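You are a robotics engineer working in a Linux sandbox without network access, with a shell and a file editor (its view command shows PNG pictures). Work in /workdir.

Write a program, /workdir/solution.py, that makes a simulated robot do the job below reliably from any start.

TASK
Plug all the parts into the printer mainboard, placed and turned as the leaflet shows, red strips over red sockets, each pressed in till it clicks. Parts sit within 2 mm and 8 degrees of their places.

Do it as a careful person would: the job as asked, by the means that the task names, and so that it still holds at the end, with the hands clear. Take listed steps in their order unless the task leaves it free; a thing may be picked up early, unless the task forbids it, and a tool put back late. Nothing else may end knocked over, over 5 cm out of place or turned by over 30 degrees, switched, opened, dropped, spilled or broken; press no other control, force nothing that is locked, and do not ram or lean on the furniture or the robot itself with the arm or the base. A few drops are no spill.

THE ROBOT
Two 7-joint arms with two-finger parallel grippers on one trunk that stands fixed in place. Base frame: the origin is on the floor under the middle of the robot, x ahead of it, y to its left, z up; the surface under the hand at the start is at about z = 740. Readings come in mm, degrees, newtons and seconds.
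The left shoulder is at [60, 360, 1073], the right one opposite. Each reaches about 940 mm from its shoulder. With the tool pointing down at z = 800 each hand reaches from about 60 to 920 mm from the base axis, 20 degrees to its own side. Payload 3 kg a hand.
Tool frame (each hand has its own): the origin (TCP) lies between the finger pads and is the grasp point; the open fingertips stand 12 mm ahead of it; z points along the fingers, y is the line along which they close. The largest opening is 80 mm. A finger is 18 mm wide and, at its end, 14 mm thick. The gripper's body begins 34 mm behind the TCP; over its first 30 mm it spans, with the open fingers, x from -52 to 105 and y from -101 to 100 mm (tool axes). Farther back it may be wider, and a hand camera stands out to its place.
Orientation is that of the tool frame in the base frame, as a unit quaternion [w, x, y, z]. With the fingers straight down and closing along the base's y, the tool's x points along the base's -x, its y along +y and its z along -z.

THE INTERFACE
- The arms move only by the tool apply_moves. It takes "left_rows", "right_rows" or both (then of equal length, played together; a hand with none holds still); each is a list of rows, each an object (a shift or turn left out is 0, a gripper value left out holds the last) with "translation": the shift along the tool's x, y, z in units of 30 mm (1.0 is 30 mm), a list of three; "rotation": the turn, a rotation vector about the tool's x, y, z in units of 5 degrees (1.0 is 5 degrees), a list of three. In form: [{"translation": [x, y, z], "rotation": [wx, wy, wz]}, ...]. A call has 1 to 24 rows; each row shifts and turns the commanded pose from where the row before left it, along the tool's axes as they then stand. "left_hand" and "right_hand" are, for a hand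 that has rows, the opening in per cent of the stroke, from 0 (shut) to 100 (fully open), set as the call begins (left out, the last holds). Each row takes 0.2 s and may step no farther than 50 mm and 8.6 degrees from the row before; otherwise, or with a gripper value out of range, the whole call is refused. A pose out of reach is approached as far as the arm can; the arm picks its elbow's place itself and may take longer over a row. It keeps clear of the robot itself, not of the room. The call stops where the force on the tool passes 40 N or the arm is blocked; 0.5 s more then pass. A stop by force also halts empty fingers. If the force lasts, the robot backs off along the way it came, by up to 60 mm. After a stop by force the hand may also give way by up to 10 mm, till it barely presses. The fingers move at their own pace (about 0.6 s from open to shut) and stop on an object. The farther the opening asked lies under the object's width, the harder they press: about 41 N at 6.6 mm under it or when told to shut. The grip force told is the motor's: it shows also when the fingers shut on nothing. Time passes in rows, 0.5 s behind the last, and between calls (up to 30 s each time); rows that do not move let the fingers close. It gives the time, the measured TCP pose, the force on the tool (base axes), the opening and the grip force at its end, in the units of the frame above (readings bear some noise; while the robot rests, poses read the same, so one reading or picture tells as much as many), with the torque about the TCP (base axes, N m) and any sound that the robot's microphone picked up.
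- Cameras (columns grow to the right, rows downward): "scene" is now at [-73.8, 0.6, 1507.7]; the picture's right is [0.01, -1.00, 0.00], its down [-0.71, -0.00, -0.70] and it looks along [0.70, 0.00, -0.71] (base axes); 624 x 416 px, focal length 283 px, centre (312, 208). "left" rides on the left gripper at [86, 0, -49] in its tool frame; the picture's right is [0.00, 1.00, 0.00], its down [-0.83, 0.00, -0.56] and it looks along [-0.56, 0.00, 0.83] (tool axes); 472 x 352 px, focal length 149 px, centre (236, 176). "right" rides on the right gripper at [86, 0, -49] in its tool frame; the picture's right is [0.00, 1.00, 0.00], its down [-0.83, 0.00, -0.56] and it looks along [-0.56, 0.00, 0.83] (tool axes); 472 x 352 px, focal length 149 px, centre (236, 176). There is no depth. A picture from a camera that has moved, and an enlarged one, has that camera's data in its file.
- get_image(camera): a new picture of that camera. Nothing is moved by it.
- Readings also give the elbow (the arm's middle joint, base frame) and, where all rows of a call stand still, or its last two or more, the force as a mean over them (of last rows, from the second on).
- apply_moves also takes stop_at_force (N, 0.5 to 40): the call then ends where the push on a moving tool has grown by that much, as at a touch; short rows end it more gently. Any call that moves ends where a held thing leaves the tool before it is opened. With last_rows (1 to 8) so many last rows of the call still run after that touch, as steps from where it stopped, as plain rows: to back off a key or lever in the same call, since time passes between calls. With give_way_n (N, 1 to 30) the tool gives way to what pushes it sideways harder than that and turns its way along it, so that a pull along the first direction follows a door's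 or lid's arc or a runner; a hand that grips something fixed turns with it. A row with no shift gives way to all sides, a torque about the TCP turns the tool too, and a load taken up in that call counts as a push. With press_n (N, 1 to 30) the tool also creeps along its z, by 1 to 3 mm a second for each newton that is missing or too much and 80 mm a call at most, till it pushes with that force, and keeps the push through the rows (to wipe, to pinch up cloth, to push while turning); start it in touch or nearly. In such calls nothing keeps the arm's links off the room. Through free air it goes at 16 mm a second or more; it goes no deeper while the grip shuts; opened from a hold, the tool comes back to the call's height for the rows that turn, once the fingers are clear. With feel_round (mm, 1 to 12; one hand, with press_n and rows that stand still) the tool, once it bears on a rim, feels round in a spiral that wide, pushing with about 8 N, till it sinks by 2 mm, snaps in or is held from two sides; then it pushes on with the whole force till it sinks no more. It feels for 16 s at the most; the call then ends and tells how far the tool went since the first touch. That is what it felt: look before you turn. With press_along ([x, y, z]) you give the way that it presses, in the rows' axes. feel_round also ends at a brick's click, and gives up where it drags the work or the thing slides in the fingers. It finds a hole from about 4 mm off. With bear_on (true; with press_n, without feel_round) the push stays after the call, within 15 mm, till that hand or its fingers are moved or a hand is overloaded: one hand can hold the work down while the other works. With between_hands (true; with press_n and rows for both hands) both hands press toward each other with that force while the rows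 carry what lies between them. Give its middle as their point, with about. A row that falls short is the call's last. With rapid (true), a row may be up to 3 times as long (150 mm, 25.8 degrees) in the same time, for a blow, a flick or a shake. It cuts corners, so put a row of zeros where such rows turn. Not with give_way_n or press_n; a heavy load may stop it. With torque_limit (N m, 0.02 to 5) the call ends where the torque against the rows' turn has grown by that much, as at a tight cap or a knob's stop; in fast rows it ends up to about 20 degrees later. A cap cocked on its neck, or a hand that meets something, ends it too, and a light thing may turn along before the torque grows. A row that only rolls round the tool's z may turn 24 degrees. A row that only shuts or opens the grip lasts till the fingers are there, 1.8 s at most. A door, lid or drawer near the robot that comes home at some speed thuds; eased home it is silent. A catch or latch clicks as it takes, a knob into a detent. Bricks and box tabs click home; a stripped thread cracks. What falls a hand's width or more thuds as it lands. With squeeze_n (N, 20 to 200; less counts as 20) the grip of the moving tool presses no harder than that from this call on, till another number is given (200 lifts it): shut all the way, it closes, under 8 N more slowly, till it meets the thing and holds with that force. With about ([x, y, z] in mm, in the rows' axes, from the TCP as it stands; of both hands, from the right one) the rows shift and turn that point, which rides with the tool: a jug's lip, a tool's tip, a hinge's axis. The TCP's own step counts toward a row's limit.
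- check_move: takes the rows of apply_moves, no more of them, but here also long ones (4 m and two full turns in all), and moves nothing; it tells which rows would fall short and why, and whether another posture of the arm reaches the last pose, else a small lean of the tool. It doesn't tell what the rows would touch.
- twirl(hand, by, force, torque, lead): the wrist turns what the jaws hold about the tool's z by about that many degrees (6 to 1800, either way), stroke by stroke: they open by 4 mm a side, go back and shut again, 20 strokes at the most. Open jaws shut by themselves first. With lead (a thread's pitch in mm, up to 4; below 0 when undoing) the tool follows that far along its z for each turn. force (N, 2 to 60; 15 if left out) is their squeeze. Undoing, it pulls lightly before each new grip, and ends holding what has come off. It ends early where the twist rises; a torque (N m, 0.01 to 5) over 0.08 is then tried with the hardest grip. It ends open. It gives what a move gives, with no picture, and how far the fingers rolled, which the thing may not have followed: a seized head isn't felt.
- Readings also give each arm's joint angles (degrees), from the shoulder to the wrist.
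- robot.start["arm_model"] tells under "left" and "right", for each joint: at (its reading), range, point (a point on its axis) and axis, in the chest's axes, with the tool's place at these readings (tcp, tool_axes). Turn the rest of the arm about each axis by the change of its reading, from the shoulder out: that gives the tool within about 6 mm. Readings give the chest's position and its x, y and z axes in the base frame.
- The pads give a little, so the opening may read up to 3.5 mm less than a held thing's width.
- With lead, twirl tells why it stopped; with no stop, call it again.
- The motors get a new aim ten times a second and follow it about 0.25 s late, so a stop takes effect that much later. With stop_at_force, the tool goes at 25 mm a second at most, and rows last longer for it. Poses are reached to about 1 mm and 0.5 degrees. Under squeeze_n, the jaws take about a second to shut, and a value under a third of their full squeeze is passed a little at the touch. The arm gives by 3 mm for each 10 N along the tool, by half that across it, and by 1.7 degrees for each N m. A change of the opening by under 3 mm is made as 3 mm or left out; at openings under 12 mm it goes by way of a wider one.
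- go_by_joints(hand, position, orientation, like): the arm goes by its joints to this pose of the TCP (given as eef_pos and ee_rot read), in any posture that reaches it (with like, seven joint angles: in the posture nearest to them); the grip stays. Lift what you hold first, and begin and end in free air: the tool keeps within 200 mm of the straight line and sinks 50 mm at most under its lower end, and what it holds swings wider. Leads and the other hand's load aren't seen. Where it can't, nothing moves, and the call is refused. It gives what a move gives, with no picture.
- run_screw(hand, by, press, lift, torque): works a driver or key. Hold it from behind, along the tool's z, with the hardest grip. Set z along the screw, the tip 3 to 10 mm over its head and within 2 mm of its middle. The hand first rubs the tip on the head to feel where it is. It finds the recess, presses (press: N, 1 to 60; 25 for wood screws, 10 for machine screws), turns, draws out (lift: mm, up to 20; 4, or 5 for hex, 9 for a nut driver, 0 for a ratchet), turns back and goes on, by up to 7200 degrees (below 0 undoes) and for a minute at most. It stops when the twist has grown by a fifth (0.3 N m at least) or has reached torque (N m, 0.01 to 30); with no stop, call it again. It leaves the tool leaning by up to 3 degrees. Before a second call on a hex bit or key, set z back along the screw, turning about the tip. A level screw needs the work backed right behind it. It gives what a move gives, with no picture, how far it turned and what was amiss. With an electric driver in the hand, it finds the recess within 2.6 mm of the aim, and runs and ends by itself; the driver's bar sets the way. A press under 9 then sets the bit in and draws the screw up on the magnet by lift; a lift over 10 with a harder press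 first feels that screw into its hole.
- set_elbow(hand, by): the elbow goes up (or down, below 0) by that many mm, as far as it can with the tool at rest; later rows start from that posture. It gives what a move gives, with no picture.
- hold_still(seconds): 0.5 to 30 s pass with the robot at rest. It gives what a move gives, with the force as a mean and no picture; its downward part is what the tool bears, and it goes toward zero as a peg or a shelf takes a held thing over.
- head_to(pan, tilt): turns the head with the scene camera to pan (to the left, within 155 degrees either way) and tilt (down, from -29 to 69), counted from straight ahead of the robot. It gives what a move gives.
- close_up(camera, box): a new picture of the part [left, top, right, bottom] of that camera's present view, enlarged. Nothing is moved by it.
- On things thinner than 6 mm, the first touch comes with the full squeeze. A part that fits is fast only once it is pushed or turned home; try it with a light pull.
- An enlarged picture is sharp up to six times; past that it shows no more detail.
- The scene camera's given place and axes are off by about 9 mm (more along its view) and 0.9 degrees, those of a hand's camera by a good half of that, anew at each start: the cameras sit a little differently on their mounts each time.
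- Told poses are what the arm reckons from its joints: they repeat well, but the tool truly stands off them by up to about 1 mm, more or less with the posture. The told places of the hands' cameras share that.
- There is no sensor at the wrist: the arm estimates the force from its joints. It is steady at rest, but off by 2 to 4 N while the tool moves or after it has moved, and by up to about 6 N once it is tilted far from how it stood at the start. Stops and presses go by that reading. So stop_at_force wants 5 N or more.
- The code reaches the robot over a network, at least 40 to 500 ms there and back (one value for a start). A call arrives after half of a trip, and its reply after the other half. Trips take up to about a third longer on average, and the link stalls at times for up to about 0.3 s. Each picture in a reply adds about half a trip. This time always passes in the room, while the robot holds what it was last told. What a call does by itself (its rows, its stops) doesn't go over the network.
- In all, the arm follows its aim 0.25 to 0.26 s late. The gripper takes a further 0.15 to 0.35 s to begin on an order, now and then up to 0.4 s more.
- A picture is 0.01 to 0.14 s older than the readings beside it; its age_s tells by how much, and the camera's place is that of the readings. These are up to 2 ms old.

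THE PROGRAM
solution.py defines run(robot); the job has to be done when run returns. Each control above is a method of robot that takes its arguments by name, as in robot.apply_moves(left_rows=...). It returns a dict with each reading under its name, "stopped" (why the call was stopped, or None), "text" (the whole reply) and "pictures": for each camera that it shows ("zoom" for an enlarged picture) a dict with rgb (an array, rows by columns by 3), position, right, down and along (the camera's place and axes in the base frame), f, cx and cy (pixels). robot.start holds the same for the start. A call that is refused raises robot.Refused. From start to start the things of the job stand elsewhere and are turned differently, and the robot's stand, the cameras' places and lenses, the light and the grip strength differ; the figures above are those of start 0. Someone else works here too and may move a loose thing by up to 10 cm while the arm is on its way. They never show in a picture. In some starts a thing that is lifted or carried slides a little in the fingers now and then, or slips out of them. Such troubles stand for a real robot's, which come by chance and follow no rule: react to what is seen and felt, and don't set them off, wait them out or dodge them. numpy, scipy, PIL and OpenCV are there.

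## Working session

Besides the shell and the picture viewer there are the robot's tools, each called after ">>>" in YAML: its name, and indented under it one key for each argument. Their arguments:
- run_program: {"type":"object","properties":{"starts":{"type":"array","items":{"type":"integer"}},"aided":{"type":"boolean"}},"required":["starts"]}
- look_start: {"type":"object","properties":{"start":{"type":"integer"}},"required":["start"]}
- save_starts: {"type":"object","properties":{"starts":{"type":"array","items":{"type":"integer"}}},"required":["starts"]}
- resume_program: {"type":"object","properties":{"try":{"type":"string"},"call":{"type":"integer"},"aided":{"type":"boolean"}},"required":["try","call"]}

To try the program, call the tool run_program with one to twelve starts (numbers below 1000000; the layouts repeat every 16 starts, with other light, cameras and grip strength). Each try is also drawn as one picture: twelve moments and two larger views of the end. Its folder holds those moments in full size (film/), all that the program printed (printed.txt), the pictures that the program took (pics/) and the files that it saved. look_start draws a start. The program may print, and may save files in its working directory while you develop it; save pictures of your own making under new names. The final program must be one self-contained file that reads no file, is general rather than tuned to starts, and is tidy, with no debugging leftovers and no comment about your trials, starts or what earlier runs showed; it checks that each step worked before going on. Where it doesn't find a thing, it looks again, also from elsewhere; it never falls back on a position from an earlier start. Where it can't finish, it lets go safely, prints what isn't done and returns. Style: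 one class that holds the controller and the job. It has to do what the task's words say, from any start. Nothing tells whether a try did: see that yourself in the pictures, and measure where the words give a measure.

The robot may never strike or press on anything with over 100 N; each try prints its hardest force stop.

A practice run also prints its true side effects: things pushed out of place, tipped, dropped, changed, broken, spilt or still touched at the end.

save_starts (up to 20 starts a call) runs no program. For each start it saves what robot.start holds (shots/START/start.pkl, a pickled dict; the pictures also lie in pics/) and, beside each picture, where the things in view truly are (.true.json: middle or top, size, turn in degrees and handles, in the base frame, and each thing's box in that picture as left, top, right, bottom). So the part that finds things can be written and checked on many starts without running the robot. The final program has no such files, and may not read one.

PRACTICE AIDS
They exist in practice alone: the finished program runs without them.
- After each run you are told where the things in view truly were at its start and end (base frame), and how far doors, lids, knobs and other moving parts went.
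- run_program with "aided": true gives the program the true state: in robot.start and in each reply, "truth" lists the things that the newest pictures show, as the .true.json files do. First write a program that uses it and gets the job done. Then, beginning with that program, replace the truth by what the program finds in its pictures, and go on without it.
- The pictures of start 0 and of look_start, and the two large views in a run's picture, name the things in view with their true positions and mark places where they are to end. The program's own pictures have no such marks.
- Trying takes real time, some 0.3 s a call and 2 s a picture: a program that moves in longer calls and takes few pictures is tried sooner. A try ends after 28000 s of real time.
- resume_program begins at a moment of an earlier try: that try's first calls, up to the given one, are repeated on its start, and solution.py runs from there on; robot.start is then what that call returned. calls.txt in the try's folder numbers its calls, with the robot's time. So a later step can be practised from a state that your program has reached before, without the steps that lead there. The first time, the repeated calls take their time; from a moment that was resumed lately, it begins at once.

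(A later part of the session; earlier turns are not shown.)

```bash
cd /workdir; wc -l dev/*.py; ls runs | tail -20
```

```text
   130 dev/a_geom.py
   180 dev/b_models.py
    57 dev/base.py
    25 dev/brief.py
    14 dev/build.py
   185 dev/c_match.py
   277 dev/d_search.py
   250 dev/e_plan.py
     9 dev/edit.py
    14 dev/elb.py
    14 dev/evalplan.py
    45 dev/evalrec.py
    15 dev/exp_elbow.py
    20 dev/exp_side.py
   845 dev/f_job.py
    41 dev/fitboard.py
    40 dev/fitboard2.py
    47 dev/fitfinger.py
    13 dev/fitleaf.py
    65 dev/fitparts.py
    31 dev/fitrest.py
    41 dev/fittray.py
    15 dev/mkexp.py
    11 dev/mont.py
    18 dev/offline.py
    10 dev/pics.py
    18 dev/replay.py
    14 dev/showrec.py
    15 dev/showtext.py
    16 dev/t_plan.py
    24 dev/t_rec.py
     8 dev/t_sw.py
    16 dev/textset.py
    80 dev/tools.py
    50 dev/z_debug.py
  2653 total
013_start45
013_start46
013_start47
014_start44
015_start48
015_start49
015_start50
015_start51
015_start52
015_start53
015_start54
015_start55
016_start56
016_start57
016_start58
016_start59
016_start62
016_start63
016_start67
016_start69
```

```bash
cd /workdir; sed -n 1,520p dev/f_job.py
```

```text
from e_plan import *
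# ---------------------------------------------------------------- the robot and its job

AIM_OFFSETS = ((0, 0), (0, 0), (1, 0), (-1, 0), (0, 1), (0, -1))
EMPTY = 0.6  # shut fingers that read less than this hold nothing
LIGHT_PUSH, FIRM_PUSH, FULL_PUSH = 14.0, 27.0, 35.0


class Assembly:
    """Finds the board and the parts, and plugs them in with both arms.

    A step that goes wrong raises RuntimeError; the job then backs off, looks at the table anew and goes on.
    """

    def __init__(self, robot):
        self.robot = robot
        self.now = robot.start
        self.aim = {hand: self.tool(hand) for hand in HANDS}
        self.mount = {hand: MOUNT for hand in HANDS}
        self.held = {hand: None for hand in HANDS}
        self.calibrated = set()
        scene = robot.start["pictures"]["scene"]
        self.table = table_edges(make_view(scene, told_camera(scene)))
        self.fixtures, self.fixtures_known = {}, False
        self.loose, self.hints = [], []
        self.seated = {}
        self.failed_poses = []
        self.setbacks = 0
        self.clicked = False

    # ------------------------------------------------------------ what is known

    def tool(self, hand):
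        w, x, y, z = self.now[f"{hand}_ee_rot"]
        return pose(self.now[f"{hand}_eef_pos"], Rotation.from_quat([x, y, z, w]).as_matrix())

    def opening(self, hand):
        return self.now[f"{hand}_grip_width"]

    def force(self, hand):
        return np.array(self.now[f"{hand}_wrist_force"])

    def load(self, hand):
        """How far something held may stand out beyond the fingertips."""
        return 20.0 if self.held[hand] else 0.0

    def seat(self, step, way=0):
        return self.fixtures[BOARD.name].pose @ shift(*STEPS[step][1]) @ turn(z=way)

    def open_steps(self, kind):
        return [step for step, (own, _) in enumerate(STEPS) if own is kind and step not in self.seated]

    def wanted(self):
        """The kinds of part of which not all are found."""
        known = self.loose + [held for held in self.held.values() if held]
        return [kind for kind in KINDS if sum(part.kind is kind for part in known) < len(self.open_steps(kind))]

    def expect(self, kind, point):
        """Notes where to look first for a part that is out of sight."""
        self.hints = [(kind, colour, point) for colour in kind.colours[::-1]]

    def things(self):
        plugged = [Record(kind=STEPS[step][0], pose=self.seat(step, way)) for step, way in self.seated.items()]
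        return list(self.fixtures.values()) + self.loose + plugged

    def carried(self):
        return [Record(kind=held.kind, pose=self.tool(hand) @ held.pose) for hand, held in self.held.items() if held]

    def obstacles(self, near=None, but=None):
        """Points on all that stands on the table: dense ones round a place, sparse ones elsewhere."""
        points = np.vstack([NOWHERE] + [
            apply(thing.pose, thing.kind.cloud[::1 if thing.kind.name in self.fixtures else 3])
            for thing in self.things() if thing is not but])
        sparse = (np.arange(len(points)) % 23 == 0) | ((points[:, 2] > TABLE + 50) & (np.arange(len(points)) % 3 == 0))
        if near is None:
            return points[sparse & (points[:, 2] > TABLE + 8)]
        distance = norm((points - near)[:, :2])
        return points[(points[:, 2] > TABLE + 3) & ((distance < 42) | (sparse & (distance < 220)))]

    # ------------------------------------------------------------ moving

    def play(self, paths, openings=None, **options):
        """Leads the hands through their poses, one to a row; tells whether that ran to its end."""
        count = max(map(len, paths.values()))
        for first in range(0, count, 24):
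            arguments = {f"{hand}_hand": float(np.clip(width / 0.8, 0, 100)) for hand, width in (openings or {}).items()}
            for hand, path in paths.items():
                rows = arguments[f"{hand}_rows"] = []
                for k in range(first, min(first + 24, count)):
                    goal = path[min(k, len(path) - 1)]
                    step, self.aim[hand] = inverse(self.aim[hand]) @ goal, goal
                    rows.append({"translation": list(step[:3, 3] / 30), "rotation": list(rotvec(step) / 5)})
            self.now = self.robot.apply_moves(**arguments, **options)
            self.clicked |= any(sound in (self.now.get("heard") or "") for sound in ("snap", "click"))
            debug_reply(self.now)
            if self.now["stopped"]:
                self.aim.update({hand: self.tool(hand) for hand in paths})
                return False
        return True

    def move(self, hand, goal, step=45.0, **options):
        return self.play({hand: line(self.aim[hand], goal, step) + [goal]}, **options)

    def hone(self, hand, goal, tolerance=0.3):
        """In free air, corrects the tool's pose till it reads the goal."""
        for enough in (tolerance, tolerance, tolerance, 0.7, 1.0, 1.5, 2.0):
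            self.aim[hand] = self.tool(hand)
            if close(self.tool(hand), goal, enough, 2 * enough):
                return
            self.move(hand, goal, 10.0)
        raise RuntimeError("an arm can't reach its goal")

    def grip(self, hand, width):
        """Opens or shuts the fingers, and waits till they stand."""
        self.play({hand: [self.aim[hand]]}, {hand: width})
        for _ in range(4):
            before = self.opening(hand)
            self.play({hand: [self.aim[hand]]})
            if abs(self.opening(hand) - before) < 0.4:
                break

    def route(self, hand, goal):
        """A way to the goal over and past all things, on which the wrist turns the way that it can."""
        start, points, boxes = self.aim[hand], self.obstacles(), gripper_boxes(0, 80, self.load(hand))
        roll = posture(hand, goal)[0] - posture(hand, start)[0]
        options = []
        for height, back in ((0, 0), (90, 0), (120, 0), (120, 50), (150, 100), (200, 170)):
            up, over = (shift(x=-back, z=max(TABLE + height - T[2, 3], 0)) @ T for T in (start, goal))
            room = min(headroom(T, boxes, points, 8, CEILING - 8) for T in [up] + line(up, over, 20.0, roll))
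            options.append((room, up, over))
            if room > 5:
                break
        _, up, over = max(options, key=lambda option: option[0])
        rise, sink = (line(A, B) if apart(A, B)[0] > 0.1 else [] for A, B in ((start, up), (over, goal)))
        return rise + line(up, over, roll=roll) + sink + [goal]

    def raise_elbow(self, hand):
        """Takes an elbow that has swung to the side back up, where the arm has most room."""
        flange = apply(self.tool(hand), (0, 0, -207)) - shoulder(hand)
        outward = SIDE[hand] * unit(np.cross([0, 0, 1], flange))
        if not -60 < (self.now[f"{hand}_elbow"] - shoulder(hand)) @ outward < 110:
            self.now = self.robot.set_elbow(hand=hand, by=400)
            debug("elbow", hand, (self.now[f"{hand}_elbow"] - shoulder(hand)) @ outward, self.now["stopped"])

    def travel(self, opening=None, tolerance=4.0, **goals):
        """Takes hands through free air to their goals; empty ones take on the opening."""
        for _ in range(3):
            self.aim.update({hand: self.tool(hand) for hand in goals})
            openings = {hand: opening for hand in goals if opening and not self.held[hand]}
            if not self.play({hand: self.route(hand, goal) for hand, goal in goals.items()}, openings):
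                raise RuntimeError(f"a move was stopped: {self.now['stopped']}")
            if any(apart(self.tool(hand), goal)[0] > 4 for hand, goal in goals.items()):
                self.play({hand: [goal] * 2 for hand, goal in goals.items()})
            for hand in goals:
                self.raise_elbow(hand)
            goals = {hand: goal for hand, goal in goals.items() if not close(self.tool(hand), goal, 4, 2)}
            if not goals:
                return
            debug("short", [(hand, apart(self.tool(hand), goal), self.now[f"{hand}_joint angles"]) for hand, goal in goals.items()])
        self.aim.update({hand: self.tool(hand) for hand in goals})
        if not all(close(self.tool(hand), goal, tolerance, tolerance / 2) for hand, goal in goals.items()):
            raise RuntimeError("an arm can't reach its goal")

    def park(self, hand):
        """Takes an empty hand out to its own side."""
        parking = pose((540, 520 * SIDE[hand], TABLE + 170)) @ turn(z=30 * SIDE[hand]) @ DOWN
        if apart(self.aim[hand], parking)[0] > 20 and not self.held[hand]:
            self.travel(tolerance=80.0, **{hand: parking})

    def bring(self, hand, goal, opening=80.0):
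        """Takes one hand to the goal, with the other one out of its way."""
        self.park(OTHER[hand])
        self.travel(opening, **{hand: goal})

    def approach(self, hand, goal):
        """The last of the way to a goal, slowly and by feel; gives how far short of it the hand ends."""
        before, last = goal @ shift(z=-20), goal @ shift(z=-4)
        if self.move(hand, before, 5.0, stop_at_force=8):
            self.hone(hand, before)
            self.play({hand: line(self.aim[hand], last, 4.0) + line(last, goal, 1.3) + [goal]}, stop_at_force=7)
        debug("approached", (inverse(goal) @ self.tool(hand))[:3, 3])
        return apart(self.tool(hand), goal)[0]

    def withdraw(self, hand):
        """Draws a hand back along its fingers till it is above all things."""
        clear = self.aim[hand] @ shift(z=-12)
        goal = hovering(self.aim[hand], self.load(hand))
        if not self.play({hand: line(self.aim[hand], clear, 6.0) + line(clear, goal, 20.0) + [goal]}):
            raise RuntimeError(f"a move was stopped: {self.now['stopped']}")

    # ------------------------------------------------------------ looking

    def look(self, hand, point=None, size=60.0):
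        """A picture of a hand's camera, enlarged to show that many mm round the point."""
        left, top, right, bottom = 0, 0, 472, 352
        if point is not None:
            x, y, depth = apply(inverse(self.tool(hand) @ self.mount[hand]), point)
            focal = self.robot.start["pictures"][hand]["f"]
            half = np.array([236, 176]) * np.clip(focal * size / max(depth, 1) / 352, 1 / 6, 1)
            middle = np.clip(np.array([236, 176]) + focal * np.array([x, y]) / max(depth, 1), half, [472, 352] - half)
            (left, top), (right, bottom) = middle - half, middle + half
        picture = self.robot.close_up(camera=hand, box=[float(v) for v in (left, top, right, bottom)])["pictures"]["zoom"]
        tool = pose(self.tool(hand)[:3, 3], (told_camera(picture) @ inverse(MOUNT))[:3, :3])
        view = make_view(picture, tool @ self.mount[hand], self.fixtures[BOARD.name].pose if self.fixtures_known else None)
        view.tool, view.fingers = tool, (make_shape(finger_solids(self.opening(hand))), tool)
        return view

    def covers(self, views, near, but=None):
        """The shapes that may hide something near a point in these views."""
        reach = {thing.kind.name: 170 for thing in self.fixtures.values()}
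        return [(thing.kind.shape, thing.pose) for thing in self.things() if thing is not but
                and norm(thing.pose[:3, 3] - near) < reach.get(thing.kind.name, 50)] + [views[-1].fingers]

    def viewpoint(self, hand, point, distance, slant, yaw):
        """A free pose, as near as may be to the one asked, from which the camera looks at the point."""
        points, boxes, options = self.obstacles(), gripper_boxes(0, 80, self.load(hand)), []
        azimuth = heading(point - shoulder(hand))
        for farther, flatter, turned in itertools.product((1, 1.2, 1.45, 1.8), (0, 12, 24, 36), (0, -20, 20, -40, 40)):
            T = turn(z=azimuth + yaw + turned) @ turn(y=34 - slant - flatter) @ DOWN
            camera = T @ self.mount[hand]
            T[:3, 3] = point - distance * farther * camera[:3, 2] - camera[:3, 3]
            options.append((60 * (farther - 1) + flatter + 0.4 * abs(turned), T))
        for _, T in sorted(options, key=lambda option: option[0]):
            if slack(hand, T) > 3 and headroom(T, boxes, points, 12, CEILING - 10) > 10:
                return T
        return pose((*(shoulder(hand) + 480 * unit((point - shoulder(hand)) * [1, 1, 0]))[:2], TABLE + 300)) @ turn(z=azimuth) @ DOWN

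    def look_from(self, hand, point, distance, slant, yaw, size):
        self.bring(hand, self.viewpoint(hand, point, distance, slant, yaw))
        return self.look(hand, point, size)

    def variation(self):
        """A number from -1 to 1 that changes with each setback, so that a second look is from elsewhere."""
        return np.sin(2.2 * self.setbacks)

    def calibrate_on_fingers(self, hand):
        """Finds where the camera sits on the hand, from the picture of the hand's own fingers."""
        view = self.look(hand, self.tool(hand)[:3, 3], 125.0)
        shape, tool = view.fingers
        steps = np.arange(-18, 19, 3.0)
        poses = np.array([tool @ shift(*step) for step in itertools.product(steps, steps, steps)])
        scores = colour_scores(shape, poses, [view], 1.0)
        fits = []
        for _ in range(6):
            T = poses[np.argmax(scores)]
            scores[norm(poses[:, :3, 3] - T[:3, 3]) < 5] = -np.inf
            fits.append(fit(shape, T, [view], (5, 5, 3, 3, 2, 2, 1, 1), prior=(T, [30, 30, 30, 0.3, 0.1, 0.3])))
        found = max(fits, key=lambda found: found.share)
        debug("fingers", hand, found.share, (inverse(tool) @ found.pose)[:3, 3], rotvec(inverse(tool) @ found.pose))
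        if found.share < 0.35:
            raise RuntimeError(f"the {hand} camera doesn't make out its fingers")
        self.mount[hand] = inverse(found.pose) @ view.camera

    def calibrate_on_board(self, hand):
        """Turns the camera's mount about the fingers till the board is seen level."""
        board = self.fixtures[BOARD.name]
        tool = self.locate(board, hand, play=5.0).tool
        level = turn(*tool[:3, :3].T @ np.degrees(np.cross(board.pose[:3, 2], [0, 0, 1])))
        self.mount[hand] = level @ self.mount[hand]
        board.pose = tool @ level @ inverse(tool) @ board.pose
        self.calibrated.add(hand)
        debug("levelled", hand, board.pose[:3, 3], rotvec(board.pose), rotvec(level))

    def refit(self, thing, views, reach=0, play=0.7):
        """Fits a fixture anew, looking for it within the reach; tells which share of its edges is found."""
        starts = [thing.pose]
        if reach:
            yaws = heading(thing.pose[:, 0]) + np.arange(-20, 21, 10)
            T = search_standing(thing.kind, views[-1:], thing.pose[:3, 3], reach, yaws)[0]
            starts += [T @ shift(x, y) for x, y in ((0, 0), (4, 0), (-4, 0), (0, 4), (0, -4))]
        before, fits = thing.pose, []
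        for thing.pose in starts:
            others = [(other.kind.shape, other.pose) for other in self.things() + self.carried()
< truncated lines 274-279 >
...2) for f in fits], (inverse(before) @ found.pose)[:3, 3], rotvec(inverse(before) @ found.pose))
        return found.share

    def locate(self, thing, hand, play=0.7):
        """Fits a fixture in a picture of its own, from another side if need be; gives that picture."""
        middle, distance, slant = ((0, 60, 100), 340, 42) if thing.kind is LEAFLET else ((0, 0, 0), 200, 24)
        for flatter, yaw, enough in ((0, 0, 0.45), (-14, 35, 0.4), (12, -35, 0.35)):
            point = apply(thing.pose, middle)
            view = self.look_from(hand, point, distance, slant + flatter, yaw + 20 * self.variation(), 1.25 * distance)
            share = self.refit(thing, [view], 120, play)
            shot(thing.kind.name, thing.kind.shape, thing.pose, [view], [view.fingers])
            if share > enough and norm(apply(thing.pose, middle) - point) < 35:
                return view
        raise RuntimeError(f"the {thing.kind.name} isn't found")

    def find_fixtures(self):
        """Finds the board, the leaflet and the trays: roughly from high up, then each from near by."""
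        sideways = 30 + 60 * self.variation()
        if len(self.calibrated) < len(HANDS):
            self.travel(50.0, **{hand: pose((480, 150 * SIDE[hand] + sideways, TABLE + 290)) @ DOWN for hand in HANDS})
            for hand in set(HANDS) - self.calibrated:
                self.calibrate_on_fingers(hand)
        self.travel(80.0, **{hand: pose((540, 150 * SIDE[hand] + sideways, TABLE + 330)) @ turn(y=-12) @ DOWN
                             for hand in HANDS})
        views = [self.look(hand, (680, 30 + 100 * SIDE[hand], TABLE), 640.0) for hand in HANDS]
        yaws = np.arange(-130, -49, 10)
        board = search_standing(BOARD, views, (650, 30), 400, yaws)[0]
        before, self.fixtures = self.fixtures, {BOARD.name: Record(kind=BOARD, pose=board)}
        for kind, offset in ((LEAFLET, (0, 190)), (FUSE_TRAY, (-240, 0)), (DRIVER_TRAY, (240, 0))):
            T = search_standing(kind, views, apply(board, (*offset, 0)), 180, yaws)[0]
            self.fixtures[kind.name] = Record(kind=kind, pose=T)
        debug("rough", [(t.pose[:2, 3].round(), round(heading(t.pose[:, 0]))) for t in self.fixtures.values()])
        for hand in HANDS[::-1]:
            if hand not in self.calibrated:
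                self.calibrate_on_board(hand)
        for thing in self.fixtures.values():
            if thing.kind is not BOARD or before:
                self.locate(thing, "right" if thing.kind is DRIVER_TRAY else "left")
            old = before.get(thing.kind.name, thing)
            if not close(old.pose, thing.pose, 6, 3):
                self.loose = [part for part in self.loose if norm((part.pose - old.pose)[:2, 3]) > 130]
        debug("fixtures", [(t.pose[:3, 3].round(1), round(heading(t.pose[:, 0]), 1)) for t in self.fixtures.values()])
        self.fixtures_known = True

    def scan(self):
        """Looks at the table from above, piece by piece; gives the patches of colour that may be missing parts."""
        table, spots = self.table, []
        colours = {colour for kind in self.wanted() for colour in kind.colours}
        rows = [table.near + 150, table.near + 380, min(table.near + 590, 880)]
        for y, xs in ((-410, rows), (-140, rows[::-1]), (140, rows), (410, rows[::-1])):
            hand = "left" if y > 0 else "right"
            for x in xs:
                point = np.array([x, y + (table.left + table.right) / 2, TABLE]) + np.array([40, 60, 0]) * self.variation()
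                yaw = 40 * self.variation() - heading(point - shoulder(hand))
                view = self.look_from(hand, point, 300, 16, yaw, 340.0)
                spots += [spot for colour in colours for spot in colour_spots(view, colour, self.things())]
        return [spot for spot in spots if table.near - 20 < spot.point[0] and table.right - 20 < spot.point[1] < table.left + 20
                and min(norm((spot.point - shoulder(hand))[:2]) for hand in HANDS) < 960]

    def identify(self, colour, point, views):
        """The best fit, round the point, of each missing kind of part that has this colour."""
        others, found = self.covers(views, point), []
        for kind in self.wanted():
            if colour in kind.colours:
                guesses = search(kind, colour, point, views, 8)
                guesses += [thing.pose @ shift(*at) @ turn(z=yaw) for thing in self.fixtures.values() for yaw in (0, 180)
                            for own, at in thing.kind.holders if own is kind and norm(apply(thing.pose, at) - point) < 22]
                found.append(recognise(kind, guesses, views, others))
        return found

    def inspect(self, colour, point):
        """Looks closely at a patch of colour from two sides, and notes which part lies there and how."""
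        hand, spots, views = nearer_hand(point), [], []
        for yaw in (-35, 35) if posture(hand, self.aim[hand])[0] + 45 * SIDE[hand] > 0 else (35, -35):
            views.append(self.look_from(hand, point, 135, 34, yaw + 30 * self.variation(), 66.0))
            seen = colour_spots(views[-1], colour, self.things())
            if seen:
                spots.append(max(seen, key=lambda spot: spot.area / (1 + (norm(spot.point - point) / 12) ** 2)))
                point = crossing(spots)
        found = self.identify(colour, point, views) if spots else []
        debug("inspect", colour, point, [(f.kind.name, round(f.share, 2), round(f.merit)) for f in found])
        part = max(found, key=lambda part: part.merit, default=None)
        if part and part.share > 0.42 and part.merit > 55:
            shot("inspect", part.kind.shape, part.pose, views, self.covers(views, point))
            part.pose = settled(part, self.fixtures.values())
            self.loose = [other for other in self.loose if norm(middle_of(other) - middle_of(part)) > 8] + [part]
            debug("  ->", part.kind.name, middle_of(part), np.degrees(np.arccos(part.pose[2, 2].clip(-1, 1))))

    def find_parts(self):
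        """Looks for the missing parts: first where they were last, then all over the table."""
        board = self.fixtures[BOARD.name]
        if self.seated:
            self.locate(board, "left")
        while self.hints:
            kind, colour, point = self.hints.pop()
            if any(kind is missing for missing in self.wanted()):
                self.inspect(colour, point)
        spots = self.scan() if self.wanted() else []

        def explained(spot):
            return any(norm(np.cross(middle_of(part) - spot.view.camera[:3, 3], spot.ray)) < 15
                       and (spot.colour in part.kind.colours or spot.colour == "gold" or spot.area < 70) for part in self.loose)

        def effort(spot):
            hand = nearer_hand(spot.point)
            on_board = np.all(np.abs(apply(inverse(board.pose), spot.point)[:2]) < board.kind.half)
            doubtful = (spot.area < 70) + (spot.colour == "gold") + (spot.colour == "green" and on_board)
            return (norm(spot.point - self.aim[hand][:3, 3]) + 3000 * doubtful
                    + 600 * (spot.colour == "red") + 1500 * (hand == "right"))

        while True:
            spots = [spot for spot in spots
                     if any(spot.colour in kind.colours for kind in self.wanted()) and not explained(spot)]
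            if not spots:
                return
            spot = min(spots, key=effort)
            spots = [other for other in spots if other.colour != spot.colour or norm(other.point - spot.point) > 12]
            self.inspect(spot.colour, spot.point)

    def look_again(self, hand, part, earlier=()):
        """Fits a part anew from where the hand stands, and gives the picture; it has to be about where it was."""
        middle = middle_of(part)
        views = [*earlier, self.look(hand, middle, 50.0)]
        others = self.covers(views, middle, part) + [
            (make_shape(finger_solids(self.opening(giver))), part.pose @ inverse(held.pose))
            for giver, held in self.held.items() if held]
        guesses = [part.pose]
        if not earlier:
            guesses.append(climb(part.kind.shape, part.pose, views, [2, 2, 0.5, 0, 0, 2], 0.4)[0])
            guesses += [shift(x, y) @ part.pose for x, y in ((2, 0), (-2, 0), (0, 2), (0, -2))]
        prior = (part.pose, [2, 2, 2, 1, 1, 1] if self.carried() else [3, 3, 0.3, 0.5, 0.5, 2])
        found = best_of(rate(part.kind, T, views, (3, 2, 2, 1, 1), others, prior) for T in guesses)
        debug("again", part.kind.name, found.share, found.colours, (found.pose - part.pose)[:3, 3], rotvec(found.pose @ inverse(part.pose)))
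        shot("again", part.kind.shape, found.pose, views[-1:], others)
        if found.share < (0.24 if earlier else 0.34) or not close(found.pose, part.pose, 7, 12):
            raise RuntimeError(f"the {part.kind.name} isn't where it was")
        part.pose = found.pose if found.share > 0.34 else part.pose
        return views[-1]

    def look_at_held(self, hand):
        held = self.held[hand]
        if self.opening(hand) < EMPTY:
            raise RuntimeError(f"the {held.kind.name} has left the {hand} hand")
        return self.look(hand, apply(self.tool(hand) @ held.pose, held.kind.middle), 50.0)

    def fit_in_hand(self, hand, views, guesses=None):
        """Fits the held part anew in its own hand's picture, and maybe in one from the side.

        A single picture tells little along its line of sight, so that is left alone unless the part has slid.
        A thin part shows its own hand no more than an edge.
        """
        if len(views) == 1 and self.opening(hand) < 6:
            return
        held, inward = self.held[hand], inverse(views[0].tool)
        others = self.covers(views[:1], views[0].tool[:3, 3])
        found = fit_held(held.kind, guesses or [held.pose],
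                         [Record(**{**vars(view), "camera": inward @ view.camera}) for view in views],
                         [(shape, inward @ T) for shape, T in others])
        sight_line = unit(middle_of(held) - self.mount[hand][:3, 3])
        moved = middle_of(found) - middle_of(held)
        debug("in hand", len(views), held.kind.name, found.share, self.opening(hand), moved, rotvec(found.pose @ inverse(held.pose)), "along", moved @ sight_line)
        shot("in hand", held.kind.shape, views[0].tool @ found.pose, views, others)
        held.sure = found.share > 0.36
        if held.sure:
            slid = norm(np.cross(moved, sight_line)) > 1.3 or apart(found.pose, held.pose)[1] > 5
            held.pose = found.pose if slid or views[1:] else shift(*-(moved @ sight_line) * sight_line) @ found.pose

    def look_in_hand(self, hand, guesses=None):
        self.fit_in_hand(hand, [self.look_at_held(hand)], guesses)

    # ------------------------------------------------------------ planning

    def best_seat(self, hand, kind, grip):
        """Which open step a hand with this grip does best, which way round, and with how much slack."""
        spare, step, way = max((min(reach(hand, self.seat(step, way) @ grip), 20), -step, way)
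                               for step in self.open_steps(kind) for way in kind.ways)
        return Record(spare=spare, step=-step, way=way)

    def can_plug(self, hand, seat):
        """Whether the part sits so in the hand that the hand has room to put it well into its socket."""
        held = self.held[hand]
        T = self.seat(seat.step, seat.way) @ shift(z=0.45 * held.kind.pins) @ inverse(held.pose)
        boxes = gripper_boxes(self.opening(hand) + 1, self.opening(hand) + 5)
        return seat.spare > 0 and T[2, 2] < -0.85 and headroom(T, boxes, self.obstacles(T[:3, 3]), 0.3) > 0.3

    def grasps(self, part, grips, points, give=0.9):
        """The grasps, each with its hand, that the arms reach and the surroundings allow; the best first."""
        found = []
        for grip in grips:
            T = part.pose @ grip
            hands = [hand for hand in HANDS if T[2, 2] < -0.6 and reach(hand, T) > -10]
            grasp = make_grasp(part, grip, points, give) if hands else None
            for hand in hands if grasp else ():
                T = part.pose @ grasp.tool
                spare = reach(hand, T)
                failures = sum(close(T, U, 10, 20) for U in self.failed_poses)
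                merit = (grasp.merit + min(spare, 15) / 10 + 8 * (-T[2, 2] - 1) + min(SIDE[hand] * T[1, 3], 0) / 150
                         - 3 * failures)
                if spare > 0:
                    found.append(Record(**{**vars(grasp), "hand": hand, "part": part, "merit": merit}))
        return sorted(found, key=lambda grasp: -grasp.merit)

    def best_taking(self, giver, kind, held, width):
        """The best top grip for the other hand to take a part that is held so, and to plug it in; if any."""
        options, point = [], np.array([max(self.table.near + 230, 470), 0, TABLE + 105])
        for top in top_grips(kind):
            spare = self.best_seat(OTHER[giver], kind, top).spare
            grasp = taking_grasp(kind, held, width, top) if spare > 0 else None
            if grasp and grasp.merit > 6:
                place, room = handover_pose(giver, held, top, point, self.failed_poses)
                if room > 0:
                    options.append(Record(top=top, place=place, merit=grasp.merit - 11.5 + min(spare, room, 15) / 10))
        return max(options, key=lambda option: option.merit, default=None)

    def way_to_plug(self, part, points):
        """The best grasp from which a part gets into the board, with that hand or passed to the other; if any."""
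        kind, best = part.kind, None
        for grasp in self.grasps(part, top_grips(kind), points):
            spare = self.best_seat(grasp.hand, kind, grasp.tool).spare
            grasp.merit += 3 + min(spare, 15) / 10
            if spare > 0 and (best is None or grasp.merit > best.merit):
                best = grasp
        for grasp in self.grasps(part, side_grips(kind), points):
            if best and grasp.merit <= best.merit:
                break
            taking = self.best_taking(grasp.hand, kind, inverse(grasp.tool), grasp.width)
            if taking and (best is None or grasp.merit + taking.merit > best.merit):
                best, grasp.merit = grasp, grasp.merit + taking.merit
        return best

    def best_grasp(self, part):
        """The grasp that gets a part into the board, or else one that gets it to a better place; if any."""
        points = self.obstacles(middle_of(part), part)
        direct = self.way_to_plug(part, points)
        if direct and direct.merit > 5:
            return direct
        moving = self.grasps(part, square_grips(part), points)[:1]
        if not moving or moving[0].merit < 6:
            moving += self.grasps(part, skew_grips(part), points, 3.0)[:1]
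        for grasp in moving:
            grasp.merit = min(grasp.merit, 9) - 5
        return max(moving + [direct] * bool(direct), key=lambda grasp: grasp.merit, default=None)
```

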